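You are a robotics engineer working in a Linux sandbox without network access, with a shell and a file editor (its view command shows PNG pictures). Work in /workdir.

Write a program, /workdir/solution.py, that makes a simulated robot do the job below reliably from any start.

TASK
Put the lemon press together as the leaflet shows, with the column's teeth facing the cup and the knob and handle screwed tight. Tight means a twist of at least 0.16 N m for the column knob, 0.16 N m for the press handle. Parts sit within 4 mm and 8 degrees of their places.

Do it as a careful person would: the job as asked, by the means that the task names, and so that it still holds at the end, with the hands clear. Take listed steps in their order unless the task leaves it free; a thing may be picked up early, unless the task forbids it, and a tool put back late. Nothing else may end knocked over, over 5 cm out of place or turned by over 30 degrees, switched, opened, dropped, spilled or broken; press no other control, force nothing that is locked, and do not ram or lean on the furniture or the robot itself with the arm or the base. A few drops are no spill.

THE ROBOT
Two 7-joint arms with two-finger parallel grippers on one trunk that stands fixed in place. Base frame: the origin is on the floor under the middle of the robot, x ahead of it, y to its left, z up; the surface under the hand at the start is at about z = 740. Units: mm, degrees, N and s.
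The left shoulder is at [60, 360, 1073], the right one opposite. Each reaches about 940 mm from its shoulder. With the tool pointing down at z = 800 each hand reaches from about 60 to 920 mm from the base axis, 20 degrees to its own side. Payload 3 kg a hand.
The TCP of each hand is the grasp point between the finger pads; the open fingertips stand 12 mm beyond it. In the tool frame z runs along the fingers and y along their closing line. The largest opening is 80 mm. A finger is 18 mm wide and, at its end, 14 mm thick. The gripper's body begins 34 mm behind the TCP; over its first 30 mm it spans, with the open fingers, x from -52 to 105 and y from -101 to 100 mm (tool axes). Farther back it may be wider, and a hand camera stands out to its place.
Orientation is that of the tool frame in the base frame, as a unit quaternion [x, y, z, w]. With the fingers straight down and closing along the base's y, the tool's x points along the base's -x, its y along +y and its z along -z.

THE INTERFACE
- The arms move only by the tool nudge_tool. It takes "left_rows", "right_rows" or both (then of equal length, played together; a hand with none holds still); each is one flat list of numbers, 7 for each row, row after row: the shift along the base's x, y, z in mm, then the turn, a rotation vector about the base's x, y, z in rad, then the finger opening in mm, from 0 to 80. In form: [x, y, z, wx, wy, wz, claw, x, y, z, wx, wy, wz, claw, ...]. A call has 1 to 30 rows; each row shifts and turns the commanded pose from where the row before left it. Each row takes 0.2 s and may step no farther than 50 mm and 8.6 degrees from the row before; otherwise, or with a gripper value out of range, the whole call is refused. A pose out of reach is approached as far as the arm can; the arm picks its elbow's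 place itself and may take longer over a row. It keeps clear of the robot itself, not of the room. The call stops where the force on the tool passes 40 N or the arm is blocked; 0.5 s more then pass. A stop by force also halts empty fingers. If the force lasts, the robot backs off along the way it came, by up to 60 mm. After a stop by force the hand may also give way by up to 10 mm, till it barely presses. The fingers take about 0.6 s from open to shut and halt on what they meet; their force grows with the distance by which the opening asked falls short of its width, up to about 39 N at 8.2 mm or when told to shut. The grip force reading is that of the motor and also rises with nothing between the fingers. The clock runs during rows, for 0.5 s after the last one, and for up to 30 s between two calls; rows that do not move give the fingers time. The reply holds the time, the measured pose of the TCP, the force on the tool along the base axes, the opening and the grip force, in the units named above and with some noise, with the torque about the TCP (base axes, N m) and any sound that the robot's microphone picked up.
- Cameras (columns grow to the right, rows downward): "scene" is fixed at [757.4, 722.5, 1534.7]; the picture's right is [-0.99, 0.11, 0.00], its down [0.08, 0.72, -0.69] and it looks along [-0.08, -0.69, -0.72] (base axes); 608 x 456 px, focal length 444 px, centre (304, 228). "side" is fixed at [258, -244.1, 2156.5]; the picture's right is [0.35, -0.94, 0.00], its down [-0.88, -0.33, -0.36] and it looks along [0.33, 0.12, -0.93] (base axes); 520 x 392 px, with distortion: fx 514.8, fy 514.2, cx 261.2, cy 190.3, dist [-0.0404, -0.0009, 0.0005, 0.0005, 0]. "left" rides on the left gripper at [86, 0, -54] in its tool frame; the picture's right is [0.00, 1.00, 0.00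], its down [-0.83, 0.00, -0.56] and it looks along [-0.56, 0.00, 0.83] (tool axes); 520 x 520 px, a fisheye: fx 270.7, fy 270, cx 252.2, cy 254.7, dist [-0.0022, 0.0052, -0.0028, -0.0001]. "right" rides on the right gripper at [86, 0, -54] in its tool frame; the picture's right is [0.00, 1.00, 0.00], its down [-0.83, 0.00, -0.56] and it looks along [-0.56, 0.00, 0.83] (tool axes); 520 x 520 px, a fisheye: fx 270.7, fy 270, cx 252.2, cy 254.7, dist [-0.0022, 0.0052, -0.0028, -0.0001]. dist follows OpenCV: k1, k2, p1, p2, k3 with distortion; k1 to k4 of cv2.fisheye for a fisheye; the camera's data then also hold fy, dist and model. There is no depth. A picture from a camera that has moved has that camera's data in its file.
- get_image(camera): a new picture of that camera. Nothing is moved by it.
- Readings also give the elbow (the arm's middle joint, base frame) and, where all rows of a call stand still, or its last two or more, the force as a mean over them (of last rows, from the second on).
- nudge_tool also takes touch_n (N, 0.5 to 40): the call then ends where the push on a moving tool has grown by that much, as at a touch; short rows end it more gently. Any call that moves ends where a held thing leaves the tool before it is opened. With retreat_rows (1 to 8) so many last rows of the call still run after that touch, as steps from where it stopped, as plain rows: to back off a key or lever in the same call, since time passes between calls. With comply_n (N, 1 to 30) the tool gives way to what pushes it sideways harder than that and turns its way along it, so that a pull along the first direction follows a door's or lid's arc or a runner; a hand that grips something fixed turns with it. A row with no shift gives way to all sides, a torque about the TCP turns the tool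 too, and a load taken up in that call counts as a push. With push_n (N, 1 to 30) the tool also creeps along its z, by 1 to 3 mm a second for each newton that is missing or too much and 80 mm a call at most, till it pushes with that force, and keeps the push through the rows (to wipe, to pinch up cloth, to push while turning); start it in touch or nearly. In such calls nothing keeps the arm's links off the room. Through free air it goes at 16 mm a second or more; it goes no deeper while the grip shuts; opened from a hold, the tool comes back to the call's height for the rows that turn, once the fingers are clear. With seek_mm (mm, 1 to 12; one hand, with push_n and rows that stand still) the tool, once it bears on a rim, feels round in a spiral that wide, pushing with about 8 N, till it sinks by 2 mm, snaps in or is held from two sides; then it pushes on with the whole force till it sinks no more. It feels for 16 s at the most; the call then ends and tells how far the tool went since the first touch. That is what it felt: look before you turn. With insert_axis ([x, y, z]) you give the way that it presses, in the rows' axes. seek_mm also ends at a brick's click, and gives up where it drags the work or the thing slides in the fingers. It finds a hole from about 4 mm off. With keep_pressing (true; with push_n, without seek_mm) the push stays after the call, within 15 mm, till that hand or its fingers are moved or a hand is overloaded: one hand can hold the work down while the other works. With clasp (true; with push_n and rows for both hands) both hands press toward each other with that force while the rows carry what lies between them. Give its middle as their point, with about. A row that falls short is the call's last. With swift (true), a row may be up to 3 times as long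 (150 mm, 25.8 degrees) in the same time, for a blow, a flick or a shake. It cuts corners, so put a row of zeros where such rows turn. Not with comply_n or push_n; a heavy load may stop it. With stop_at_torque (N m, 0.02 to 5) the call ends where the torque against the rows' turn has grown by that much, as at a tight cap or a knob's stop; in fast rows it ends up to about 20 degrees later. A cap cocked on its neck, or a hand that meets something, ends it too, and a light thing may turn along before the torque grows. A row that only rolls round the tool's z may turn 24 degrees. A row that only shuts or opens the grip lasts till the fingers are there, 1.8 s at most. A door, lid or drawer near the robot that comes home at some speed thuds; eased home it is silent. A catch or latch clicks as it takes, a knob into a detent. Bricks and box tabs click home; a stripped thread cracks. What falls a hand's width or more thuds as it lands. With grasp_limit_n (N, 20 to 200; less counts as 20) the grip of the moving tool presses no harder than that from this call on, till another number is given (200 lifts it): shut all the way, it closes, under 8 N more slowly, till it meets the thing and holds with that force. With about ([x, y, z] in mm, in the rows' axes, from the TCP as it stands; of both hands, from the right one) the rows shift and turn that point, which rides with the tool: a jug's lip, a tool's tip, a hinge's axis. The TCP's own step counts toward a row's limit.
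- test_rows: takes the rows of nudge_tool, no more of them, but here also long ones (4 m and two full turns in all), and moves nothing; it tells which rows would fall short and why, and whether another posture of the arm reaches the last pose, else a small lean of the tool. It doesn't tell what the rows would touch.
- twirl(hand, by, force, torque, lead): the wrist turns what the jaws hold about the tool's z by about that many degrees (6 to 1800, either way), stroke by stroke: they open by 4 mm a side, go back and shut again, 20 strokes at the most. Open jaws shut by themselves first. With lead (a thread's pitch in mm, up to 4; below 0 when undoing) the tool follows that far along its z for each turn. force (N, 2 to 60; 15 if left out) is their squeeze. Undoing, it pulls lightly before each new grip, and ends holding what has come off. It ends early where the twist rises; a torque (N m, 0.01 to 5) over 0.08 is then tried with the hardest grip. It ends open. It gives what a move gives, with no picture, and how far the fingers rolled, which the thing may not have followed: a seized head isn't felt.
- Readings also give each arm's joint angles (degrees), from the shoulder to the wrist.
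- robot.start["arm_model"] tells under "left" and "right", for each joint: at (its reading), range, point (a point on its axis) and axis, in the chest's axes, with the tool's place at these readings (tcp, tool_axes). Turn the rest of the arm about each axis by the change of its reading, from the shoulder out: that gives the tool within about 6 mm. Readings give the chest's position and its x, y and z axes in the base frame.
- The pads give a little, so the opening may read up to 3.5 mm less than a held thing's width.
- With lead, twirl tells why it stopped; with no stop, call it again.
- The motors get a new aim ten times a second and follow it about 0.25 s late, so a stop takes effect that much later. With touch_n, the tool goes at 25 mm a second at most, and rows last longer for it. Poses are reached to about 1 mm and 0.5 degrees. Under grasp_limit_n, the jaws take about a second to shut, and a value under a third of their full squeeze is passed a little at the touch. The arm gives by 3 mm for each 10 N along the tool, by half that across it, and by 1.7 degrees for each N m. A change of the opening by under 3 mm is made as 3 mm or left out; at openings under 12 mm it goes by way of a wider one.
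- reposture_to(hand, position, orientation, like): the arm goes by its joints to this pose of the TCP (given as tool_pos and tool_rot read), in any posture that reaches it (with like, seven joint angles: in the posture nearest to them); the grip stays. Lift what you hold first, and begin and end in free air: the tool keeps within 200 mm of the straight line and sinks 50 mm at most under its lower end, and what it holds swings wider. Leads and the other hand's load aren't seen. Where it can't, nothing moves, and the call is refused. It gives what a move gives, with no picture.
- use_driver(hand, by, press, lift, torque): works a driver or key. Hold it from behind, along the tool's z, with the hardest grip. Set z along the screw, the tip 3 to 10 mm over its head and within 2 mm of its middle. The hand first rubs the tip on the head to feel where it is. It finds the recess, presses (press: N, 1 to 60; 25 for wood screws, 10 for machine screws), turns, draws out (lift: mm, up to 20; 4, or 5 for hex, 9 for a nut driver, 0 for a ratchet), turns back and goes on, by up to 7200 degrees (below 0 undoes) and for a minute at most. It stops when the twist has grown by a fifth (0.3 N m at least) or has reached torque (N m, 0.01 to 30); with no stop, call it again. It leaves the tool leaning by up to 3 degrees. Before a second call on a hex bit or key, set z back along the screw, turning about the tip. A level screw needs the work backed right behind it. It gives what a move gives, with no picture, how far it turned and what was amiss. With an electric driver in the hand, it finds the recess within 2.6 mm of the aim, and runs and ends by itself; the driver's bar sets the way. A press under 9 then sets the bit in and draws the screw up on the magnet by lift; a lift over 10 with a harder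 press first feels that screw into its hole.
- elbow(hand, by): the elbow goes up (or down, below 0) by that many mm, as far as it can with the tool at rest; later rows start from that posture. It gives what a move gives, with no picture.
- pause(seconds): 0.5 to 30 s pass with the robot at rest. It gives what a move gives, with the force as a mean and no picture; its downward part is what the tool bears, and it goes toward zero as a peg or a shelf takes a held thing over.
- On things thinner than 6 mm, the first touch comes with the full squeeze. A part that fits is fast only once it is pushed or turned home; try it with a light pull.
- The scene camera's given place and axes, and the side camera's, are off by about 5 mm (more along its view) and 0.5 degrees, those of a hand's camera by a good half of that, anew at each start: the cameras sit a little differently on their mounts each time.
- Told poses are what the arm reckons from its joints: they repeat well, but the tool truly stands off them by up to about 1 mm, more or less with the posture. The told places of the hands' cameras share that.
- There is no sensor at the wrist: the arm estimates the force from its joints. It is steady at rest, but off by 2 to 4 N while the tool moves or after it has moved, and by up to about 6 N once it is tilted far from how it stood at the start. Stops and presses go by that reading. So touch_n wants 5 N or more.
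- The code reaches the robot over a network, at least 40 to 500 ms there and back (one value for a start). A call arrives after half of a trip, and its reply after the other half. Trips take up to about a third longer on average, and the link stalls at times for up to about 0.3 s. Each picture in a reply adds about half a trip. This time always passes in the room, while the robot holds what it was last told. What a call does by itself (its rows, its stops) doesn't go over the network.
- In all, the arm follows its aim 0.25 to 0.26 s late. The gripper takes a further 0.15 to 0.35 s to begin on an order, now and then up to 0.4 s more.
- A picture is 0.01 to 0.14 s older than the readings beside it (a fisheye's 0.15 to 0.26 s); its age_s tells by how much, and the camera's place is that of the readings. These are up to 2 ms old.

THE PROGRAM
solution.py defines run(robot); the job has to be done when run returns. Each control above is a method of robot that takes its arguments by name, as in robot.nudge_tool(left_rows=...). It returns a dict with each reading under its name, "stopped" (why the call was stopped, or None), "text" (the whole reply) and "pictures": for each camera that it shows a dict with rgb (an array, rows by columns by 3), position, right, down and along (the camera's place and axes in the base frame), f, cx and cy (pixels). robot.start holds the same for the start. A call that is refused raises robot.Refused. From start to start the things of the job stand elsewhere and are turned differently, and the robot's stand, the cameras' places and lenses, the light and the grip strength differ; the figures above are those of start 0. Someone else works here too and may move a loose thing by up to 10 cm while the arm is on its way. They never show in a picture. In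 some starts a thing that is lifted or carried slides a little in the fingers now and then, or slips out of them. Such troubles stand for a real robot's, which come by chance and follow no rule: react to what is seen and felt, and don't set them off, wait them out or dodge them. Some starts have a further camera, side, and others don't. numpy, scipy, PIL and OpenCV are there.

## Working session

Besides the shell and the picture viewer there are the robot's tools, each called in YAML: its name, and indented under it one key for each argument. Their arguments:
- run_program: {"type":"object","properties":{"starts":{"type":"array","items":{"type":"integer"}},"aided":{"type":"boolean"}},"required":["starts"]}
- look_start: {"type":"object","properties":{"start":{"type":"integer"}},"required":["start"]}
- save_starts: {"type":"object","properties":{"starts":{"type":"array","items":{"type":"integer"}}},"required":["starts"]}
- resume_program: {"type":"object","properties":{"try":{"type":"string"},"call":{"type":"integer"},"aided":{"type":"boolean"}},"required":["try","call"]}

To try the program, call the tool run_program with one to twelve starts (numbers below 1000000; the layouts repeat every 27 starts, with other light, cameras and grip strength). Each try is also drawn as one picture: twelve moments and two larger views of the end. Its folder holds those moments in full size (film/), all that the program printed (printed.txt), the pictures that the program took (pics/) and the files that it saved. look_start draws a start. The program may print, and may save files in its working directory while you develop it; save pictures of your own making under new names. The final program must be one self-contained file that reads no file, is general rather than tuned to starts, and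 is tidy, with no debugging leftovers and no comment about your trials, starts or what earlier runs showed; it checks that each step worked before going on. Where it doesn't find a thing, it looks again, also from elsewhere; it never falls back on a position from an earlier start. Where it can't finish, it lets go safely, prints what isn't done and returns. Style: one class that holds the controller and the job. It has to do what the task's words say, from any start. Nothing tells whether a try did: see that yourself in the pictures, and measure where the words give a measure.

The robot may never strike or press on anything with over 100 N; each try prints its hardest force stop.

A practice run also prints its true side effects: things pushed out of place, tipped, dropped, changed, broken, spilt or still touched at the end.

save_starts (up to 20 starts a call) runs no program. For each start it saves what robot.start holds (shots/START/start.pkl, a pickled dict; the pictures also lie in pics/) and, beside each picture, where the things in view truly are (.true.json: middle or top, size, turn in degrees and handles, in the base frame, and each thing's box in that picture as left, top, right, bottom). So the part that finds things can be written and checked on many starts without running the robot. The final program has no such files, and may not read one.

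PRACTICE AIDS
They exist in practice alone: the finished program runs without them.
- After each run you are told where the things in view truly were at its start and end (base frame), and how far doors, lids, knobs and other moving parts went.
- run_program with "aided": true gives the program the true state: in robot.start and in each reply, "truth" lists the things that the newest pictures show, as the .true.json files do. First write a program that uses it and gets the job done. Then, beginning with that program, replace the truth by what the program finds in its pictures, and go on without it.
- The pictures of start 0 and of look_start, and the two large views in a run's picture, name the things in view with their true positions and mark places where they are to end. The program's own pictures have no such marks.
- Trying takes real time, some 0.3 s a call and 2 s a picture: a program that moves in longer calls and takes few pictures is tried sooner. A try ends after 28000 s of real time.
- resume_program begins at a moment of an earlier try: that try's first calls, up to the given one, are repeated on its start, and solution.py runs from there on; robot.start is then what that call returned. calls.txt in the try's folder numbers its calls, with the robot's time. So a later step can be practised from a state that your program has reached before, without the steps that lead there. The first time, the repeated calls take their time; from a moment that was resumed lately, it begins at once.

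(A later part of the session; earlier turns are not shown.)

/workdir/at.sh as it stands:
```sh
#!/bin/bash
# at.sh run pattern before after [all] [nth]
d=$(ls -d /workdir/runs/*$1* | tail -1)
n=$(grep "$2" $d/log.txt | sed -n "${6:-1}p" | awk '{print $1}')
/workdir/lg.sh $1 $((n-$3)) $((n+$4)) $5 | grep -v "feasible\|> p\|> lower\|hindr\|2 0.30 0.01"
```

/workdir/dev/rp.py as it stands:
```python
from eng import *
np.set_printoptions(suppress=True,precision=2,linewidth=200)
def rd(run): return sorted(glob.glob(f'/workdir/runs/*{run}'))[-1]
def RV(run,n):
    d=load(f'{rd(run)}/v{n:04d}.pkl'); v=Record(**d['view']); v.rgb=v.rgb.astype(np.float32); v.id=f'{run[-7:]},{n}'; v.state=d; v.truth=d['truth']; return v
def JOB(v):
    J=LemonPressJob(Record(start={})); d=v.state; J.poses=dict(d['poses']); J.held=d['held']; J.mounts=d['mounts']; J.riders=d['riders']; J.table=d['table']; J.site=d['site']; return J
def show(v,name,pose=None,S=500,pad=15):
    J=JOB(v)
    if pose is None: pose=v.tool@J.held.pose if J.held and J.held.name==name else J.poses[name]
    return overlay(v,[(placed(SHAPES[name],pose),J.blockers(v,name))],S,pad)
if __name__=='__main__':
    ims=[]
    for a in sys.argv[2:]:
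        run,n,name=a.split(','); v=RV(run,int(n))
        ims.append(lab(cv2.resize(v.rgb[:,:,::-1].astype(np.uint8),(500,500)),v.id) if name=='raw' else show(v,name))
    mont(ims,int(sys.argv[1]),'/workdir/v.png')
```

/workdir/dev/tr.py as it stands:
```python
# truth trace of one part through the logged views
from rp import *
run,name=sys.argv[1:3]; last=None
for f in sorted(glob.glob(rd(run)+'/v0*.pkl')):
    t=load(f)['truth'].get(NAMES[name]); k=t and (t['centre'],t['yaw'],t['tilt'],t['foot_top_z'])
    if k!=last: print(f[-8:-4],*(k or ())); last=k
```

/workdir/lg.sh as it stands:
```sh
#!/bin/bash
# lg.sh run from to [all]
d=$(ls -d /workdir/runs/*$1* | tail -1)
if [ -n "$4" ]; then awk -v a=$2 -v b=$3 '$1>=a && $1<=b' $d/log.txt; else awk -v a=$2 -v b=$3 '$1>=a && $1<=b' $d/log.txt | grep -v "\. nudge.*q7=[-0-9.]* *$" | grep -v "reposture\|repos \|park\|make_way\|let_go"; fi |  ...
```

```bash
cd /workdir && W=210 ./at.sh 021_start36 "STOP.*force on the tool pass\|STOP.*40" 8 32 all | head -70
```

```text
 107 198.7 . nudge l (633.4,79.9,806.3 y-40.0 t0.6) g54.3/35 F[-0.7, 2.8, 4.1] T[-0.37, 0.01, 0.06] q7=-5.0 
 108 199.8 . nudge l (633.5,79.9,806.3 y-40.0 t0.6) g54.3/35 F[-1.5, 3.3, 6.3] T[-0.37, 0.04, 0.05] q7=-5.0 
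 109 201.0 . nudge l (633.7,79.7,806.3 y-40.0 t0.5) g54.1/35 F[-2.1, 3.4, -0.2] T[-0.45, -0.31, 0.12] q7=-4.8 {'touch_n': 7} STOP row 2 (left hand): TOUCH
 110 202.1 . nudge l (632.6,79.7,806.2 y-40.0 t0.3) g54.1/35 F[0.4, 2.0, 2.7] T[-0.28, -0.2, 0.05] q7=-4.7 
 111 203.2 . nudge l (632.0,80.0,812.2 y-40.0 t0.7) g54.5/34 F[1.1, 1.5, -2.0] T[-0.22, 0.0, -0.05] q7=-4.9 
 112 203.2 fit m0.39 s0.69 d[ 0. 0.1 -0.7] r[-0.1 2.4 0. ]
 112 203.2 fit m0.42 s0.68 d[ 2.6 1.1 -3.9] r[-0.4 6.4 0.1]
 112 203.2 locate_held [v112] = True inhand [ 0.8 0.1 40.4] world(631.0,80.5,771.9 y-10.2 t2.3) ERR(-1.1,0.9,18.9 y3) truetilt 0 z752.0
 112 203.2 fit m0.76 s0.46 d[ 0.1 -0.1 -0. ] r[ 0. -0.1 -0.4]
 112 203.2 locate foot [v112] [1.50 0.80 0.70 1.20] = True (702.2,66.4,741.4 y-100.5 t0.6) ERR(0.1,-0.1,0.8 y-1) truetilt 0 z740.0
 113 204.9 . nudge l (633.2,79.7,811.7 y-40.0 t1.8) g53.8/35 F[-4.7, 1.6, 11.8] T[0.06, -0.02, 0.0] q7=-4.9 
 114 206.0 . nudge l (633.8,79.5,811.1 y-40.2 t2.6) g53.8/33 F[-10.5, 5.3, 26.7] T[0.05, -0.32, 0.12] q7=-5.1 
 115 207.1 . nudge l (634.1,79.6,811.3 y-40.4 t2.3) g53.8/34 F[-5.4, 2.6, 7.1] T[-0.16, -0.23, -0.1] q7=-5.6 STOP row 2 (left hand): the force on the tool passed its limit at 40 N (the readings are from after t
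 116 208.3 . nudge l (633.9,79.6,811.2 y-40.3 t2.4) g53.8/35 F[0.6, 2.1, 3.7] T[-0.15, -0.19, -0.12] q7=-5.4 {'touch_n': 7} STOP row 3 (left hand): TOUCH
 117 209.6 . nudge l (634.1,79.5,811.2 y-40.4 t2.2) g53.8/34 F[-7.8, 2.6, 18.1] T[-0.1, -0.39, -0.1] q7=-5.5 
 118 210.8 . nudge l (633.9,79.6,811.1 y-40.3 t2.4) g53.8/34 F[-3.0, 2.3, 12.6] T[-0.26, -0.46, -0.03] q7=-5.4 
 119 211.9 . nudge l (633.1,80.5,811.1 y-40.4 t2.3) g53.8/34 F[0.2, -0.5, 7.9] T[-0.18, -0.48, -0.04] q7=-5.5 
 120 211.9 fit m0.43 s0.67 d[ 0.8 -0. -0.5] r[0. 1.1 0. ]
 120 211.9 fit m0.39 s0.67 d[ 2.8 1.3 -2.9] r[0. 8.7 0.1]
 120 211.9 locate_held [v120] = True inhand [ 2.3 0. 39.8] world(632.3,80.8,771.3 y-10.6 t0.8) ERR(-1.3,0.6,18.9 y3) truetilt 0 z752.0
 120 211.9 fit m0.74 s0.48 d[ 0.2 -0.2 -0.1] r[-0.2 0. -0. ]
 120 211.9 locate foot [v120] [1.50 0.80 0.70 1.20] = True (702.0,66.2,741.3 y-100.5 t0.6) ERR(-0.1,-0.3,0.7 y-1) truetilt 0 z740.0
 121 213.5 . nudge l (633.6,80.1,810.9 y-39.8 t2.8) g53.8/34 F[-9.2, 5.3, 24.2] T[0.11, -0.18, 0.05] q7=-5.1 
 122 214.7 . nudge l (634.5,79.7,811.0 y-40.2 t3.1) g54.1/35 F[-2.8, 2.3, 6.4] T[-0.28, -0.3, -0.01] q7=-5.9 STOP row 2 (left hand): the force on the tool passed its limit at 40 N (the readings are from after t
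 123 215.9 . nudge l (634.5,79.6,811.0 y-40.3 t3.1) g54.1/34 F[-1.6, 2.4, 1.8] T[-0.32, -0.35, -0.04] q7=-6.0 {'touch_n': 7} STOP row 2 (left hand): TOUCH
 124 217.2 . nudge l (634.4,79.2,810.9 y-40.2 t2.9) g54.1/34 F[-10.7, 6.3, 15.6] T[-0.4, -0.17, 0.03] q7=-5.6 
 125 217.2 fit m0.43 s0.68 d[0.2 0. 0.2] r[-0.2 1.2 0. ]
 125 217.2 fit m0.46 s0.66 d[ 1.4 0.9 -3. ] r[-0.9 11.1 0.5]
 125 217.2 locate_held [v125] = True inhand [ 3.3 0.2 39.9] world(633.2,79.9,770.9 y-10.5 t1.3) ERR(-1.3,0.6,18.3 y3) truetilt 1 z752.0
 125 217.2 fit m0.75 s0.49 d[ 0. 0.4 -0.1] r[ 0. -0. -0.]
 125 217.2 locate foot [v125] [1.50 0.80 0.70 1.20] = True (702.4,66.0,741.2 y-100.6 t0.6) ERR(0.3,-0.4,0.6 y-1) truetilt 0 z740.0
 126 218.9 . nudge l (633.8,79.7,810.4 y-40.3 t4.4) g54.1/35 F[-9.5, 6.6, 26.9] T[-0.2, 0.13, 0.16] q7=-5.9 
 127 220.2 . nudge l (633.9,79.6,810.7 y-40.3 t4.4) g54.1/34 F[-2.5, 1.1, 4.7] T[-0.12, -0.04, -0.1] q7=-6.0 STOP row 2 (left hand): the force on the tool passed its limit at 42 N (the readings are from after t
 128 221.4 . nudge l (633.7,79.7,810.6 y-40.4 t4.5) g54.1/35 F[-1.6, 0.6, 0.1] T[-0.08, -0.3, -0.04] q7=-5.9 {'touch_n': 7} STOP row 2 (left hand): TOUCH
 129 222.7 . nudge l (633.7,79.7,810.5 y-40.4 t4.6) g54.1/35 F[-4.9, 4.6, 13.1] T[-0.35, -0.1, -0.02] q7=-6.0 
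 130 223.8 . nudge l (634.0,79.4,810.8 y-40.3 t4.2) g53.8/35 F[-6.0, 4.2, 12.7] T[-0.25, -0.08, -0.05] q7=-5.9 
 131 223.8 fit m0.41 s0.68 d[0.1 0. 0.3] r[-0.1 0.7 0. ]
 131 223.8 fit m0.44 s0.67 d[ 2.3 1.2 -1.8] r[-1.1 6.2 0.6]
 131 223.8 locate_held [v131] = True inhand [ 3.9 0.3 40.1] world(633.0,79.8,770.5 y-10.5 t0.8) ERR(-0.6,0.7,18.1 y2) truetilt 1 z752.0
 131 223.8 fit m0.74 s0.50 d[0. 0. 0.] r[ 0. -0. 0.]
 131 223.8 locate foot [v131] [1.50 0.80 0.70 1.20] = True (702.4,66.0,741.3 y-100.6 t0.6) ERR(0.3,-0.4,0.6 y-1) truetilt 0 z740.0
 132 225.4 . nudge l (633.8,79.8,810.4 y-40.3 t4.7) g54.1/35 F[-9.1, 4.2, 22.6] T[-0.16, 0.16, -0.09] q7=-6.1 
 133 226.6 . nudge l (634.0,79.8,810.7 y-40.2 t5.2) g54.1/35 F[-3.0, 1.4, 7.0] T[-0.05, -0.03, -0.04] q7=-6.2 STOP row 2 (left hand): the force on the tool passed its limit at 40 N (the readings are from after 
 134 227.7 . nudge l (634.1,79.7,810.7 y-40.2 t5.3) g53.8/34 F[0.6, 0.2, 2.8] T[-0.16, -0.07, -0.09] q7=-6.3 {'touch_n': 7} STOP row 2 (left hand): TOUCH
 135 229.0 . nudge l (633.9,79.8,810.5 y-40.3 t5.4) g54.1/35 F[-5.4, 2.4, 13.9] T[-0.36, 0.2, -0.11] q7=-6.3 
 136 230.1 . nudge l (633.9,79.7,810.6 y-40.3 t5.4) g54.1/35 F[-3.5, 1.6, 10.1] T[-0.37, 0.18, -0.12] q7=-6.3 
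 137 231.2 . nudge l (634.1,79.6,810.7 y-40.2 t5.2) g53.8/35 F[-4.4, 2.3, 6.2] T[-0.34, 0.2, -0.03] q7=-6.2 
 138 232.3 . nudge l (634.4,79.2,811.1 y-40.6 t4.6) g53.8/34 F[-3.1, 0.2, 3.3] T[-0.17, 0.27, 0.0] q7=-6.5 
 139 232.3 fit m0.41 s0.68 d[0.1 0. 0.2] r[-0.1 0.7 -0. ]
 139 232.3 fit m0.40 s0.67 d[ 2.6 1.3 -0.8] r[-0.6 5.4 0.2]
 139 232.3 locate_held [v139] = True inhand [ 4.6 0.4 40.3] world(633.2,79.9,770.5 y-10.9 t1.1) ERR(-1.3,0.7,18.1 y3) truetilt 1 z752.0
 139 232.3 fit m0.72 s0.50 d[0.1 0.1 0.1] r[-0. 0.1 -0. ]
 139 232.3 locate foot [v139] [1.50 0.80 0.70 1.20] = True (702.5,66.0,741.4 y-100.6 t0.6) ERR(0.4,-0.5,0.8 y-1) truetilt 0 z740.0
 140 234.1 . nudge l (634.1,79.0,810.9 y-40.2 t5.4) g53.8/34 F[-8.0, 6.2, 16.5] T[-0.24, 0.56, -0.09] q7=-6.0 
 141 235.2 . nudge l (634.5,78.6,811.1 y-40.3 t6.0) g54.1/34 F[-14.6, 10.2, 25.4] T[-0.26, 0.3, 0.19] q7=-6.0 
 142 236.3 . nudge l (635.3,77.8,811.6 y-40.3 t5.8) g54.1/35 F[-4.1, 2.7, 6.3] T[-0.31, 0.13, -0.03] q7=-6.2 STOP row 2 (left hand): the force on the tool passed its limit at 44 N (the readings are from after t
 143 237.4 . nudge l (635.1,77.9,811.5 y-40.3 t6.0) g54.1/35 F[-1.4, 1.6, 3.5] T[-0.27, 0.03, -0.04] q7=-6.1 {'touch_n': 7} STOP row 2 (left hand): TOUCH
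 144 238.7 . nudge l (635.2,78.0,811.4 y-40.1 t6.1) g54.1/35 F[-5.6, 7.9, 15.9] T[-0.49, -0.08, 0.0] q7=-6.3 
 144 238.7 < lower = False 
 144 238.7 > let_go left
 145 241.0 . nudge l (635.0,77.8,811.4 y-40.1 t6.0) g63.9/0 F[-1.9, 3.2, 0.3] T[-0.48, -0.25, -0.05] q7=-6.4 
 146 242.9 . nudge l (634.9,77.3,850.5 y-40.1 t5.6) g63.9/0 F[-0.5, 1.6, 1.2] T[-0.13, 0.0, -0.22] q7=-7.2 
 146 242.9 < let_go = None 
 147 244.2 . nudge l (602.7,38.6,851.2 y-40.1 t5.6) g63.9/0 F[0.6, 0.6, 2.7] T[-0.24, 0.2, 0.02] q7=-2.0 
```

```bash
cd /workdir && W=190 ./lg.sh 021_start36 78 106 all | grep -v "feasible\|hindr\|make_way"; cd dev; python3 tr.py 021_start36 cup | head -12
```

```text
 78 157.6 . nudge l (689.3,29.2,842.6 y-9.8 t26.1) g49.0/0 F[2.6, 1.9, 1.9] T[-0.38, 0.13, 0.29] q7=16.8 
 80 159.0 . nudge l (689.5,29.7,865.4 y-9.8 t26.2) g49.0/0 F[0.7, 0.0, 1.7] T[-0.18, -0.25, 0.0] q7=17.0 
 81 160.5 . nudge l (706.1,117.5,864.8 y-9.8 t26.2) g49.0/0 F[-0.4, 1.2, 1.7] T[-0.39, -0.16, 0.04] q7=10.2 
 82 160.5 fit m0.83 s0.66 d[-0.3 2.9 -1.1] r[ 0.6 -0. 0.3]
 82 160.5 locate foot [v79 v82] [1.50 1.50 2 2] 16 = True (702.4,66.7,740.9 y-99.9 t0.1) ERR(0.1,-0.5,0.8 y0) truetilt 0 z740.0
 82 160.5 > park left
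 83 162.9 . nudge l (704.3,117.6,1018.1 y-9.8 t26.2) g49.0/0 F[1.5, 1.7, 0.3] T[-0.33, -0.11, 0.18] q7=11.4 
 84 166.8 . repos l (499.6,359.8,1085.2 y-0.2 t0.2) g49.0/0 F[1.6, -0.3, 1.7] T[-0.06, 0.07, 0.02] q7=-2.9 {'position': [500.0, 360.0, 1085.0], 'orientation': [0, 1, 0, 0], 'like': [2.1, 0.9
 84 166.8 < park = None 
 84 166.8 < put_down = True 
 84 166.8 < set_up_foot = True cpu21
 84 166.8 > fetch_early 
 84 166.8 < fetch_early = True 
 84 166.8 > add_part cup
 85 166.8 > put_down <cup left cost 0.0 goal(633.5,78.7,753.0 y-9.9 t0.1) hold(0.0,0.0,40.0 y-30.0 t0.0)> foot
 85 166.8 > pick <cup left cost 0.0 goal(633.5,78.7,753.0 y-9.9 t0.1) hold(0.0,0.0,40.0 y-30.0 t0.0)>
 86 169.8 . nudge l (705.8,450.5,1084.8 y0.2 t0.1) g77.0/0 F[-0.6, 1.7, 1.2] T[-0.23, -0.06, -0.17] q7=-6.8 
 87 172.1 . nudge l (704.9,449.2,837.2 y0.2 t0.1) g77.0/0 F[1.7, 2.2, 1.6] T[-0.18, 0.17, 0.11] q7=-5.8 
 88 172.1 fit m0.71 s0.79 d[-0.2 -0.1 -0. ] r[ 0.1 0. -0. ]
 88 172.1 locate cup [v88] [4 0.30 0.30 3] 20 = True (705.0,449.3,741.8 y30.0 t0.3) ERR(0.1,-0.7,1.6 y5) truetilt 0 z740.0
 89 174.0 . nudge l (705.6,449.5,811.9 y-0.3 t0.6) g77.0/0 F[-0.5, 0.0, 3.0] T[0.01, -0.19, 0.05] q7=-6.5 
 90 175.1 . nudge l (705.1,449.1,811.7 y0.2 t0.1) g77.0/0 F[1.6, -0.2, 2.7] T[-0.02, 0.09, -0.04] q7=-5.7 
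 91 177.2 . nudge l (704.8,449.2,781.2 y0.2 t0.1) g77.0/0 F[-0.2, 1.3, 3.0] T[-0.25, -0.06, 0.0] q7=-5.6 {'touch_n': 8} 
 92 178.3 . nudge l (705.0,449.2,782.2 y-0.3 t0.6) g77.0/0 F[1.6, 0.1, 1.3] T[-0.19, 0.04, -0.01] q7=-6.3 
 93 180.2 . nudge l (705.0,449.1,782.3 y-0.3 t0.5) g54.1/34 F[2.0, 0.1, 1.0] T[-0.18, 0.08, -0.05] q7=-6.3 
 94 181.9 . nudge l (705.0,449.3,804.3 y-0.3 t0.6) g54.1/35 F[1.1, 0.6, 1.2] T[-0.14, -0.09, -0.12] q7=-6.4 
 95 181.9 fit m0.76 s0.69 d[-0.2 -0. 0.3] r[ 0.2 -0.3 0.2]
 95 181.9 fit m0.77 s0.69 d[-0.3 -0. 0.4] r[ 0.1 -0.3 0.5]
 95 181.9 locate_held [v95] = True inhand [-0.7 -0.1 40.9] world(705.4,448.9,763.4 y29.9 t0.5) ERR(0.4,0.1,1.2 y5) truetilt 0 z762.0
 95 181.9 < pick = True 
 95 181.9 > lower <cup left cost 0.0 goal(633.5,78.7,753.0 y-9.9 t0.1) hold(0.0,0.0,40.0 y-30.0 t0.0)> foot
 96 183.5 . nudge l (705.0,449.2,829.0 y-0.3 t0.6) g54.1/35 F[0.6, 0.1, 1.0] T[-0.08, 0.01, -0.18] q7=-6.5 
 97 187.9 . nudge l (601.7,41.0,828.5 y-40.0 t0.5) g54.1/35 F[0.2, 1.2, 0.7] T[-0.38, -0.09, 0.01] q7=-0.6 
 99 189.5 . nudge l (601.6,41.1,868.4 y-39.9 t0.5) g54.1/35 F[-1.4, 0.1, 1.0] T[-0.12, -0.2, -0.15] q7=-1.7 
 100 191.2 . nudge l (665.5,117.5,867.5 y-39.9 t0.5) g54.1/35 F[-2.4, 0.6, 1.3] T[-0.1, -0.33, -0.29] q7=-10.2 
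 102 193.0 . nudge l (633.6,79.1,867.9 y-40.3 t0.6) g54.1/35 F[0.8, 0.2, 2.1] T[-0.1, -0.04, -0.17] q7=-6.1 
 103 194.5 . nudge l (633.4,79.0,812.3 y-40.3 t0.6) g54.1/35 F[-0.2, 2.3, 0.7] T[-0.28, -0.12, -0.01] q7=-4.8 
 104 194.5 fit m0.80 s0.69 d[-0.3 -0. 0.1] r[-0.1 -0. 0.4]
 104 194.5 fit m0.80 s0.69 d[-0.3 -0. 0.1] r[-0.1 -0. 1.2]
 104 194.5 locate_held [v98 v101 v104] = True inhand [-1. -0.1 41. ] world(633.8,78.6,771.3 y-10.5 t0.1) ERR(-0.2,-0.5,1.2 y4) truetilt 0 z770.0
 104 194.5 fit m0.71 s0.51 d[0.2 0. 0.5] r[ 0. -0.3 -0.2]
 104 194.5 locate foot [v98 v101 v104] [1.50 0.80 0.70 1.20] = True (702.4,66.5,741.4 y-100.1 t0.4) ERR(0.2,-0.4,1.0 y-0) truetilt 0 z740.0
 105 196.5 . nudge l (633.1,79.9,806.4 y-40.0 t0.7) g54.3/35 F[1.3, 1.4, 2.3] T[-0.15, 0.02, 0.09] q7=-5.0 
 106 197.6 . nudge l (633.1,79.6,806.5 y-39.9 t0.5) g54.3/35 F[0.7, 2.6, 3.3] T[-0.38, 0.03, 0.07] q7=-4.5 
0004 [635.0, -15.0, 766.0] -6.0 0 [740.0, 792.0]
0036 [634.0, -14.0, 788.0] -5.0 0 [762.0, 814.0]
0040 [705.0, 449.0, 779.0] 25.0 0 [753.0, 805.0]
0047 [705.0, 450.0, 766.0] 25.0 0 [740.0, 792.0]
0095 [705.0, 449.0, 788.0] 25.0 0 [762.0, 814.0]
0098 [602.0, 41.0, 812.0] -15.0 0 [786.0, 838.0]
0101 [666.0, 117.0, 851.0] -15.0 0 [825.0, 877.0]
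0104 [634.0, 79.0, 796.0] -15.0 0 [770.0, 822.0]
0112 [633.0, 79.0, 778.0] -13.0 0 [752.0, 804.0]
0120 [634.0, 80.0, 778.0] -14.0 0 [752.0, 804.0]
0125 [635.0, 79.0, 778.0] -13.0 1 [752.0, 805.0]
0131 [634.0, 79.0, 778.0] -13.0 1 [752.0, 805.0]
```

```bash
cd /workdir && for r in 021_start40 021_start43 021_start38; do echo == $r; n=$(grep -n "> pick <foot" runs/$r/log.txt | head -1 | cut -d: -f1); tail -n +$n runs/$r/log.txt | awk '/< lower/{exit} {print}' | grep -v " fit \|> " | sed 's/  */ /g; s/ E\[[^]]*\] Q\[[^]]*\]//; s/stopped in row/row/; s/ q7=[-0-9.]*//' | tail -n +5 | cut -c1-190; done
```

```text
== 021_start40
 28 71.8 . nudge l (660.1,6.3,826.0 y-172.1 t0.3) g61.8/0 F[-1.3, -0.5, 1.8] T[-0.02, 0.06, 0.0] 
 29 72.8 . nudge l (660.2,7.5,824.7 y-172.1 t0.3) g61.8/0 F[-0.9, -0.6, 1.9] T[-0.03, 0.06, 0.05] 
 30 73.9 . nudge l (659.0,6.9,825.9 y-171.6 t0.4) g61.8/0 F[-0.6, -0.9, 2.7] T[0.14, 0.12, -0.08] 
 31 76.1 . nudge l (659.6,6.8,795.5 y-172.0 t0.4) g61.8/0 F[-0.7, -1.0, 3.3] T[0.18, 0.07, 0.11] {'touch_n': 8} 
 32 77.9 . nudge l (659.6,6.6,795.6 y-172.0 t0.4) g40.0/37 F[-1.6, -0.7, 4.2] T[0.09, 0.14, 0.02] 
 33 79.5 . nudge l (660.1,6.4,818.4 y-171.9 t0.4) g40.0/37 F[-0.2, -1.2, -15.1] T[0.0, 0.43, -0.14] 
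 34 79.5 locate_held [v34] = True inhand [-1.8 -0.1 55.4] world(658.0,6.0,763.1 y98.0 t2.6) ERR(1.1,-0.4,4.2 y0) truetilt 3 z753.0
 34 79.5 < pick = True 
 35 81.1 . nudge l (659.6,6.9,822.2 y-171.9 t0.5) g40.0/37 F[-0.7, 0.5, -17.6] T[-0.19, 0.53, -0.15] 
 36 84.9 . nudge l (686.4,14.9,824.3 y-74.7 t1.7) g39.8/38 F[0.2, 0.0, -15.1] T[-0.4, -0.02, -0.08] STOP row 16 (left hand): the force on the tool passed its limit at 40 N (the readings are 
 37 84.9 locate_held [v37] = True inhand [-2.1 -0.1 58.9] world(687.5,14.4,765.3 y-164.9 t1.2) ERR(1.1,0.2,2.0 y0) truetilt 1 z761.0
 38 88.2 . nudge l (700.1,22.5,805.9 y-9.8 t2.2) g40.0/37 F[-1.1, -1.2, -17.5] T[0.08, -0.69, -0.01] 
 39 89.6 . nudge l (700.9,21.9,802.6 y-9.3 t2.8) g40.0/38 F[-0.4, 2.0, -4.8] T[0.12, 0.03, 0.06] {'touch_n': 24} 
 40 90.7 . nudge l (699.1,21.4,802.7 y-9.8 t2.3) g40.0/37 F[4.2, 0.0, -6.9] T[-0.42, 0.37, 0.2] 
 41 92.5 . nudge l (699.0,21.8,811.7 y-9.8 t1.6) g39.9/37 F[0.7, -0.5, -18.6] T[-0.03, -0.3, -0.01] 
 42 93.4 . nudge l (699.8,22.1,811.3 y-9.8 t1.5) g40.0/37 F[-1.1, -1.1, -17.3] T[0.04, -0.61, -0.05] STOP row 1 (left hand): the force on the tool passed its limit at 40 N (the readings are 
 43 93.4 locate_held [v43] = True inhand [-2.4 -0.5 64. ] world(700.5,21.3,747.3 y-100.1 t0.9) ERR(-0.3,0.6,2.2 y-0) truetilt 1 z743.0
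 44 94.8 . nudge l (699.8,21.3,810.9 y-9.9 t2.1) g40.0/37 F[0.2, -0.1, -17.3] T[0.01, -0.45, 0.03] 
 45 95.9 . nudge l (700.3,22.5,811.7 y-9.3 t2.8) g39.9/37 F[-2.4, -0.9, -17.1] T[0.09, -0.65, -0.22] 
 46 97.0 . nudge l (700.4,22.1,810.6 y-10.0 t2.0) g39.9/37 F[-0.1, -0.9, -18.1] T[0.04, -0.44, -0.02] 
 47 98.4 . nudge l (700.3,22.3,806.4 y-9.8 t2.8) g40.0/37 F[-2.7, 3.6, -3.4] T[-0.02, 0.4, -0.09] {'touch_n': 24} 
== 021_start43
 28 72.2 . nudge r (777.5,-21.6,826.1 y-2.0 t11.5) g61.6/0 F[0.5, -0.4, -1.9] T[0.02, -0.09, -0.01] 
 29 73.2 . nudge r (777.3,-22.4,825.2 y-2.0 t11.9) g61.6/0 F[-1.5, 0.5, -0.9] T[-0.18, -0.31, -0.09] 
 30 74.4 . nudge r (777.7,-21.6,824.9 y-2.2 t11.8) g61.6/0 F[-1.5, 0.5, -2.0] T[-0.12, -0.23, 0.21] 
 31 76.5 . nudge r (778.0,-21.7,796.0 y-2.3 t11.3) g61.6/0 F[1.7, -0.7, -0.1] T[0.06, 0.14, 0.02] {'touch_n': 8} 
 32 77.6 . nudge r (778.0,-21.7,795.0 y-2.3 t12.1) g61.6/0 F[-1.4, -0.3, -1.0] T[-0.08, -0.18, -0.02] 
 33 78.7 . nudge r (776.7,-22.0,796.0 y-1.7 t11.8) g61.6/0 F[1.8, 0.2, -0.9] T[-0.17, -0.09, 0.06] 
 34 79.8 . nudge r (778.0,-21.6,795.0 y-2.3 t11.3) g61.6/0 F[0.2, -0.2, -1.1] T[-0.15, 0.05, -0.15] 
 35 81.0 . nudge r (777.9,-21.7,796.1 y-2.3 t12.1) g61.6/0 F[-0.3, -0.8, 0.1] T[0.08, -0.06, -0.01] 
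 36 82.8 . nudge r (777.9,-21.7,795.9 y-1.8 t12.1) g40.0/34 F[0.8, 0.7, -0.5] T[-0.11, 0.01, 0.12] 
 37 84.5 . nudge r (777.6,-22.7,817.7 y-2.0 t11.8) g40.0/34 F[-0.2, 0.8, -15.8] T[-0.15, 0.0, 0.13] 
 38 84.5 locate_held [v38] = True inhand [ 1.1 -0.2 57. ] world(788.1,-23.2,761.7 y-92.3 t9.9) ERR(0.7,-0.2,1.5 y-0) truetilt 10 z738.0
 38 84.5 < pick = True 
 39 86.3 . nudge r (777.1,-21.8,831.2 y-2.0 t11.7) g40.0/33 F[-2.5, 0.5, -21.0] T[-0.13, -0.56, -0.02] 
 40 90.3 . nudge r (635.5,88.0,833.3 y90.0 t2.6) g40.0/34 F[0.1, 0.2, -18.6] T[0.4, -0.1, -0.03] 
 41 91.7 . nudge r (633.1,86.1,812.6 y90.6 t1.7) g39.8/34 F[-1.5, -2.0, -18.5] T[0.69, -0.1, 0.05] 
 42 91.7 locate_held [v42] = True inhand [-2.1 0.1 62.8] world(632.7,89.9,749.9 y0.5 t3.5) ERR(-1.8,-1.2,2.9 y-1) truetilt 4 z739.0
 43 93.3 . nudge r (633.5,89.1,808.3 y90.2 t0.8) g40.0/34 F[-1.7, 3.6, -19.6] T[0.53, 0.22, -0.14] 
 44 94.4 . nudge r (634.6,88.0,808.1 y90.3 t2.7) g39.8/34 F[-2.8, -4.0, -19.7] T[0.32, 0.11, 0.04] 
 45 95.1 . nudge r (634.5,87.8,809.7 y90.2 t2.0) g39.8/34 F[-1.6, 2.1, -20.9] T[0.28, -0.08, -0.06] STOP row 1 (right hand): the force on the tool passed its limit at 40 N (the readings are 
 46 96.7 . nudge r (635.4,88.8,806.6 y90.2 t2.6) g40.0/34 F[1.1, 1.1, -3.6] T[-0.02, 0.09, -0.01] {'touch_n': 24} 
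 47 97.8 . nudge r (633.4,88.3,807.0 y90.3 t2.4) g40.0/34 F[3.3, 3.2, -7.8] T[-0.12, -0.27, 0.19] 
 48 99.1 . nudge r (632.9,87.9,813.7 y90.2 t1.8) g39.1/30 F[-0.8, 1.0, -21.3] T[0.3, 0.16, -0.13] 
 49 100.2 . nudge r (634.2,88.0,818.2 y90.2 t1.5) g39.6/32 F[-1.2, -1.0, -21.3] T[0.44, -0.13, -0.13] 
 50 100.2 locate_held [v50] = True inhand [-3.8 -0. 66.9] world(634.3,90.0,751.2 y-0.0 t1.8) ERR(-0.8,-0.1,2.2 y-0) truetilt 2 z745.0
 51 101.8 . nudge r (633.9,87.6,814.6 y90.2 t3.2) g39.8/33 F[0.3, 0.9, -19.5] T[0.17, 0.11, -0.18] 
 52 103.0 . nudge r (634.1,87.9,814.5 y90.0 t4.2) g40.0/34 F[-1.7, -0.7, -14.4] T[-0.09, 0.13, -0.37] 
 53 104.1 . nudge r (634.0,87.6,814.9 y90.1 t3.9) g40.0/33 F[-2.5, 0.5, -13.4] T[-0.42, -0.13, -0.3] 
 54 105.2 . nudge r (633.8,88.6,813.9 y90.3 t3.1) g39.8/33 F[-5.2, 1.1, -13.0] T[-0.18, -0.38, -0.16] 
 55 106.7 . nudge r (633.7,91.2,809.1 y90.4 t3.2) g40.0/34 F[-1.4, 4.6, -4.3] T[-0.18, 0.1, -0.11] {'touch_n': 24} 
== 021_start38
 28 80.9 . nudge r (819.0,-20.6,824.1 y177.0 t23.9) g61.7/0 F[-2.0, 1.5, 1.1] T[-0.05, -0.02, -0.18] 
 29 82.1 . nudge r (818.6,-21.7,825.8 y176.8 t24.0) g61.7/0 F[-2.9, 2.6, 0.5] T[-0.27, -0.07, -0.27] 
 30 84.5 . nudge r (818.0,-21.0,795.6 y176.6 t23.9) g61.7/0 F[-2.4, 1.0, 1.1] T[-0.09, -0.14, -0.06] {'touch_n': 8} 
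 31 85.9 . nudge r (818.2,-21.5,795.7 y176.7 t23.9) g40.0/44 F[-2.6, 1.5, 0.1] T[-0.03, -0.08, -0.14] 
 32 87.8 . nudge r (818.0,-21.3,816.6 y176.6 t24.4) g40.0/44 F[-2.8, 1.6, -18.0] T[-0.32, -0.56, -0.26] 
 33 87.8 locate_held [v33] = True inhand [-16.3 -0.3 53.7] world(825.3,-21.8,761.0 y-93.4 t6.9) ERR(-0.7,0.2,1.4 y-0) truetilt 7 z744.0
 33 87.8 < pick = True 
 34 90.4 . nudge r (818.1,-21.3,826.7 y176.6 t23.6) g40.0/44 F[-0.7, 1.0, -17.6] T[-0.13, -0.29, -0.19] 
 35 93.6 . nudge r (721.4,-20.7,825.5 y110.0 t18.1) g40.0/44 F[0.1, 1.5, -18.9] T[-0.4, -0.24, -0.23] 
 36 95.0 . nudge r (723.1,-22.0,814.7 y110.0 t16.4) g40.0/44 F[-1.3, -0.9, -10.8] T[0.1, -0.06, 0.04] 
 37 95.0 locate_held [v37] = True inhand [-9. 0.1 57.6] world(725.4,-29.2,756.9 y-160.1 t8.1) ERR(-0.5,1.4,0.6 y-0) truetilt 8 z738.0
 38 97.0 . nudge r (721.3,-22.7,803.4 y109.9 t9.6) g40.0/44 F[-1.8, 0.3, -15.6] T[-0.42, -0.32, -0.11] 
 39 98.3 . nudge r (722.4,-21.7,804.8 y110.2 t7.9) g40.0/44 F[0.4, 2.9, -16.9] T[-0.41, -0.3, -0.18] 
 40 99.5 . nudge r (722.6,-23.1,806.0 y109.8 t8.4) g40.0/44 F[-1.9, 1.0, -15.9] T[-0.16, -0.54, -0.04] 
 41 100.7 . nudge r (722.6,-23.2,805.8 y109.8 t8.3) g40.0/44 F[0.4, 0.0, -14.6] T[-0.22, -0.47, -0.2] 
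 42 102.2 . nudge r (724.1,-22.4,804.9 y110.4 t7.0) g40.0/44 F[-0.5, 2.7, -13.0] T[-0.06, 0.1, -0.32] {'touch_n': 24} STOP row 4 (right hand): the force on the tool passed its limit at 40 N 
 43 103.4 . nudge r (722.8,-23.5,805.7 y109.8 t8.1) g40.0/44 F[2.2, 1.4, -13.0] T[0.03, -0.15, -0.36] 
 44 104.6 . nudge r (723.0,-23.1,812.1 y109.8 t8.6) g40.0/44 F[-1.5, -0.3, -13.2] T[0.05, -0.24, -0.01] 
 45 104.6 locate_held [v45] = True inhand [-4.6 -0.2 60.2] world(724.6,-27.3,751.9 y-160.2 t4.4) ERR(0.4,1.5,3.9 y-0) truetilt 6 z738.0
 46 106.4 . nudge r (721.5,-22.2,807.4 y110.4 t4.6) g39.9/44 F[-0.6, -0.2, -15.8] T[-0.21, -0.32, -0.18] 
 47 107.6 . nudge r (721.5,-22.8,806.4 y110.0 t3.9) g40.0/43 F[-0.6, 0.4, -15.7] T[-0.24, -0.12, -0.02] 
 48 108.9 . nudge r (722.4,-22.2,807.8 y110.1 t4.4) g40.0/44 F[-1.1, 2.1, -15.7] T[-0.39, -0.21, -0.08] 
 49 110.8 . nudge r (723.5,-23.6,803.1 y110.2 t3.3) g40.0/44 F[2.2, 3.0, -16.0] T[-0.54, -0.18, -0.18] {'touch_n': 24} STOP row 4 (right hand): the force on the tool changed by as much as wa
```

```bash
cd /workdir && for d in runs/02[01]_*; do echo "== $d $(grep -o 'g[0-9.]*/[0-9]*' $d/log.txt | cut -d/ -f2 | sort -n | tail -1)N"; grep "\. twirl" $d/log.txt | sed 's/.*(\([-0-9.]*\),\([-0-9.]*\),\([-0-9.]*\) y.*1.25}/\3/; s/TXT.*//' | tr '\n' ' ' | sed 's/STOP the twist at the wrist rose to the torque asked for/ROSE/g; s/  */ /g' | cut -c1-420; echo;  grep " twist " $d/log.txt | awk '{v=$NF; if(NR%2==0) printf "%.2f ", v-p; p=v}'; echo; done; grep -h "left the tool" runs/0{19,20,21}_*/log.txt | cut -c1-150
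```

```text
== runs/020_start27 N
963.2 961.4 959.6 ROSE 1037.2 1036.6 ROSE 

-738.58 -0.18 1008.70 0.40 
== runs/020_start28 N
963.8 962.6 961.7 ROSE 1036.2 1034.8 ROSE 

-678.25 -0.21 890.55 0.24 
== runs/020_start30 N
963.3 960.8 960.2 ROSE 1037.1 1036.2 ROSE 

-764.91 945.65 0.44 
== runs/020_start31 N


== runs/021_start29 44N


== runs/021_start32 33N
961.6 958.5 957.6 ROSE 1040.9 1039.4 ROSE 

-712.87 -0.09 -0.20 -0.16 971.03 0.27 
== runs/021_start33 28N
961.9 958.5 956.5 ROSE 

-708.57 -0.16 -0.08 
== runs/021_start35 31N
963.1 960.3 958.3 ROSE 1038.6 1036.4 ROSE 

-558.37 755.94 0.33 
== runs/021_start36 36N


== runs/021_start37 23N
961.4 956.3 954.9 ROSE 1037.5 1036.0 ROSE 

-706.75 863.86 0.27 
== runs/021_start38 44N


== runs/021_start39 33N
963.4 961.0 960.1 ROSE 1037.1 1036.0 ROSE 

-777.26 955.17 0.39 
== runs/021_start40 38N
963.8 961.7 960.5 ROSE 

-709.40 -0.13 -0.19 0.07 
== runs/021_start41 26N
962.2 959.9 959.4 ROSE 

-611.56 -0.07 -0.10 -0.23 
== runs/021_start42 45N
963.0 960.2 959.5 ROSE 1036.1 1034.4 ROSE 

-659.99 817.95 0.59 
== runs/021_start43 35N
963.4 960.8 959.3 ROSE 1036.9 1035.5 ROSE 

-688.64 -0.23 -0.17 926.00 0.34 
  71  130.4       . nudge l (659.0,459.5,819.3 y30.1 t0.4) g44.2 F[0.2, 1.1, -0.5] T[-0.27, 0.0, -0.15] q7=15.9  STOP stopped in row 2 (left hand): th
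 191  314.8       . nudge l (639.5,248.2,976.2 y-70.7 t0.3) g0.0 F[-0.4, 0.5, 1.2] T[-0.14, 0.03, -0.06] q7=-58.5  STOP stopped in row 5 (left hand): 
 368  580.3         . nudge l (826.7,180.9,795.8 y-60.1 t0.2) g24.6 F[0.5, -0.7, -0.6] T[-0.19, -0.05, -0.06] q7=-44.4  STOP stopped in row 5 (left ha
  98  192.9       . nudge l (724.8,500.8,926.5 y0.0 t0.2) g19.5/0 F[-1.2, -0.2, 0.9] T[0.11, -0.1, 0.14] E[372, 1296] Q[3, 32, -17, 95, 12, 53] q7=-19
 345  700.4       . nudge l (744.4,-12.7,988.3 y-105.4 t2.1) g0.0/20 F[-2.3, -0.9, 2.1] T[0.0, -0.25, -0.02] E[241, 1201] Q[17, 52, 20, 52, -14, 77] q
```

```bash
cd /workdir && cat > solution.py <<'E'
import numpy as np
def run(robot):
    def see(tag):
        r=robot.get_image(camera='right'); T={t['name']:t for t in r['truth']}
        print(tag,(T['column knob']['yaw']-T['toothed column']['yaw'])%360,T['column knob']['foot_top_z'])
    for i in range(5):
        r=robot.twirl(hand='right',by=900,force=15,torque=.05,lead=1.25)
        if r['stopped']: print(r['stopped']); break
    see('twirled')
    for lim in (20,20,25,30,200,200):
        a=robot.nudge_tool(right_rows=[0,0,0,0,0,-.035,39]*5); a=robot.nudge_tool(right_rows=[0,0,0,0,0,-.035,39]*5)
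        robot.nudge_tool(right_rows=[0]*7,grasp_limit_n=lim); robot.pause(seconds=1)
        t=[]
        for k in range(4): r=robot.nudge_tool(right_rows=[0,0,0,0,0,-.035,0]*5); t.append(r['right_torque'][2])
        o=robot.nudge_tool(right_rows=[0]*6+[39]); see(f'lim {lim} grip {r["right_grip_force"]} free {a["right_torque"][2]} loaded {t} open {o["right_torque"][2]}')
        robot.nudge_tool(right_rows=[0,0,0,0,0,.21,39]*5)
E
```

```text
(no output)
```

resume_program:
  try: "021_start40"
  call: 352
  aided: true

```text
start 40: the program ran to its end; ended at 774 s after 69 calls; force stops 0; side effects: none; picture: runs/025_start40/film.png
truly, at the start (base frame, mm): press foot middle [704.0, 13.0, 776.0], turned 98.0 degrees; juice cup middle [915.0, 216.0, 766.0], turned 153.0 degrees; toothed column middle [789.0, 272.0, 847.0], turned -8.0 degrees; ring arm middle [649.0, 204.0, 753.0], turned -18.0 degrees; juice funnel middle [657.0, -393.0, 764.0], turned -101.0 degrees; strainer cone middle [783.0, -132.0, 758.0], turned 9.0 degrees; return spring middle [731.0, 373.0, 758.0], turned -38.0 degrees; press head middle [657.0, -215.0, 763.0], turned 176.0 degrees; column knob middle [793.0, -287.0, 750.0], turned -90.0 degrees; press handle middle [778.0, 198.0, 833.0], turned -98.0 degrees; press leaflet middle [970.0, -272.0, 873.0], turned -92.0 degrees; drying block middle [784.0, 237.0, 764.0], turned -98.0 degrees
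truly, at the end (base frame, mm): press foot middle [656.0, 30.0, 776.0], turned -100.0 degrees; juice cup middle [633.0, 35.0, 778.0], turned 174.0 degrees; toothed column middle [700.0, 22.0, 853.0], turned -100.0 degrees; ring arm middle [652.0, 31.0, 848.0], turned -100.0 degrees; juice funnel middle [630.0, 25.0, 836.0], turned -100.0 degrees; strainer cone middle [631.0, 35.0, 867.0], turned 30.0 degrees; return spring middle [700.0, 23.0, 880.0], turned -62.0 degrees; press head middle [656.0, 20.0, 920.0], turned -100.0 degrees; column knob middle [699.0, 22.0, 956.0], turned 29.0 degrees; press handle middle [630.0, 351.0, 797.0], turned -90.0 degrees; drying block middle [784.0, 237.0, 764.0], turned -98.0 degrees; press leaflet middle [970.0, -272.0, 873.0], turned -92.0 degrees
the twist at the wrist rose to the torque asked for
twirled 10.0 [947.0, 967.0]
lim 20 grip 18.0 free 0.04 loaded [0.04, 0.02, 0.06, 0.06] open 0.08 330.0 [947.0, 967.0]
lim 20 grip 18.4 free -0.04 loaded [0.18, 0.05, 0.09, 0.22] open 0.19 289.0 [947.0, 967.0]
lim 25 grip 21.7 free 0.04 loaded [0.12, 0.0, 0.06, 0.05] open 0.04 249.0 [947.0, 967.0]
lim 30 grip 29.5 free 0.02 loaded [0.05, -0.13, -0.03, -0.07] open -0.03 209.0 [946.0, 967.0]
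lim 200 grip 37.2 free 0.13 loaded [0.18, -0.13, -0.1, 0.06] open 0.07 169.0 [946.0, 967.0]
lim 200 grip 36.9 free 0.09 loaded [0.13, -0.04, 0.03, -0.01] open 0.11 129.0 [946.0, 967.0]
```

```bash
cd /workdir && cat > solution.py <<'E'
import numpy as np
def run(robot):
    def see(tag):
        r=robot.get_image(camera='right'); T={t['name']:t for t in r['truth']}
        print(tag,(T['column knob']['yaw']-T['toothed column']['yaw'])%360,T['column knob']['foot_top_z'])
    for i in range(2):
        r=robot.twirl(hand='right',by=960,force=15,torque=.25,lead=1.25)
        if r['stopped']: print(r['stopped']); break
    see('twirled')
    for lim in (20,20,20,20,20,25,30,200,200):
        f=[robot.nudge_tool(right_rows=[0,0,0,0,0,-.035,39]*3)['right_torque'][2] for k in range(4)]
        robot.nudge_tool(right_rows=[0]*7,grasp_limit_n=lim); robot.pause(seconds=1)
        t=[]
        for k in range(10): r=robot.nudge_tool(right_rows=[0,0,0,0,0,-.035,0]*5); t.append(r['right_torque'][2])
        o=robot.nudge_tool(right_rows=[0]*6+[39]); see(f'lim {lim} grip {r["right_grip_force"]} free {np.mean(f):.2f} loaded {np.mean(t[3:]):.2f} sd {np.std(t[3:]):.2f}')
        robot.nudge_tool(right_rows=[0,0,0,0,0,.035*62/8,39]*8)
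E
```

```text
(no output)
```

resume_program:
  try: "021_start40"
  call: 352
  aided: true

```text
start 40: the program ran to its end; ended at 933 s after 174 calls; force stops 0; side effects: none; picture: runs/026_start40/film.png
truly, at the start (base frame, mm): press foot middle [704.0, 13.0, 776.0], turned 98.0 degrees; juice cup middle [915.0, 216.0, 766.0], turned 153.0 degrees; toothed column middle [789.0, 272.0, 847.0], turned -8.0 degrees; ring arm middle [649.0, 204.0, 753.0], turned -18.0 degrees; juice funnel middle [657.0, -393.0, 764.0], turned -101.0 degrees; strainer cone middle [783.0, -132.0, 758.0], turned 9.0 degrees; return spring middle [731.0, 373.0, 758.0], turned -38.0 degrees; press head middle [657.0, -215.0, 763.0], turned 176.0 degrees; column knob middle [793.0, -287.0, 750.0], turned -90.0 degrees; press handle middle [778.0, 198.0, 833.0], turned -98.0 degrees; press leaflet middle [970.0, -272.0, 873.0], turned -92.0 degrees; drying block middle [784.0, 237.0, 764.0], turned -98.0 degrees
truly, at the end (base frame, mm): press foot middle [656.0, 30.0, 776.0], turned -100.0 degrees; juice cup middle [633.0, 35.0, 778.0], turned 173.0 degrees; toothed column middle [701.0, 22.0, 853.0], turned -101.0 degrees; ring arm middle [653.0, 32.0, 848.0], turned -101.0 degrees; juice funnel middle [630.0, 26.0, 836.0], turned -101.0 degrees; strainer cone middle [632.0, 38.0, 867.0], turned 29.0 degrees; return spring middle [701.0, 23.0, 880.0], turned -63.0 degrees; press head middle [657.0, 21.0, 920.0], turned -101.0 degrees; column knob middle [700.0, 22.0, 952.0], turned -72.0 degrees; press handle middle [630.0, 351.0, 797.0], turned -90.0 degrees; drying block middle [784.0, 237.0, 764.0], turned -98.0 degrees; press leaflet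 middle [970.0, -272.0, 873.0], turned -92.0 degrees
twirled 320.0 [943.0, 963.0]
lim 20 grip 17.6 free 0.04 loaded -0.05 sd 0.00 308.0 [943.0, 963.0]
lim 20 grip 16.9 free 0.11 loaded 0.05 sd 0.03 209.0 [943.0, 963.0]
lim 20 grip 18.0 free 0.07 loaded -0.04 sd 0.08 109.0 [942.0, 963.0]
lim 20 grip 20.7 free 0.07 loaded 0.16 sd 0.14 30.0 [942.0, 962.0]
lim 20 grip 20.8 free 0.10 loaded 0.22 sd 0.12 30.0 [942.0, 962.0]
lim 25 grip 22.5 free 0.07 loaded 0.26 sd 0.08 30.0 [942.0, 962.0]
lim 30 grip 30.4 free 0.08 loaded 0.31 sd 0.12 30.0 [942.0, 962.0]
lim 200 grip 36.6 free 0.01 loaded 0.40 sd 0.12 30.0 [942.0, 962.0]
lim 200 grip 37.5 free -0.03 loaded 0.44 sd 0.09 29.0 [942.0, 962.0]
```

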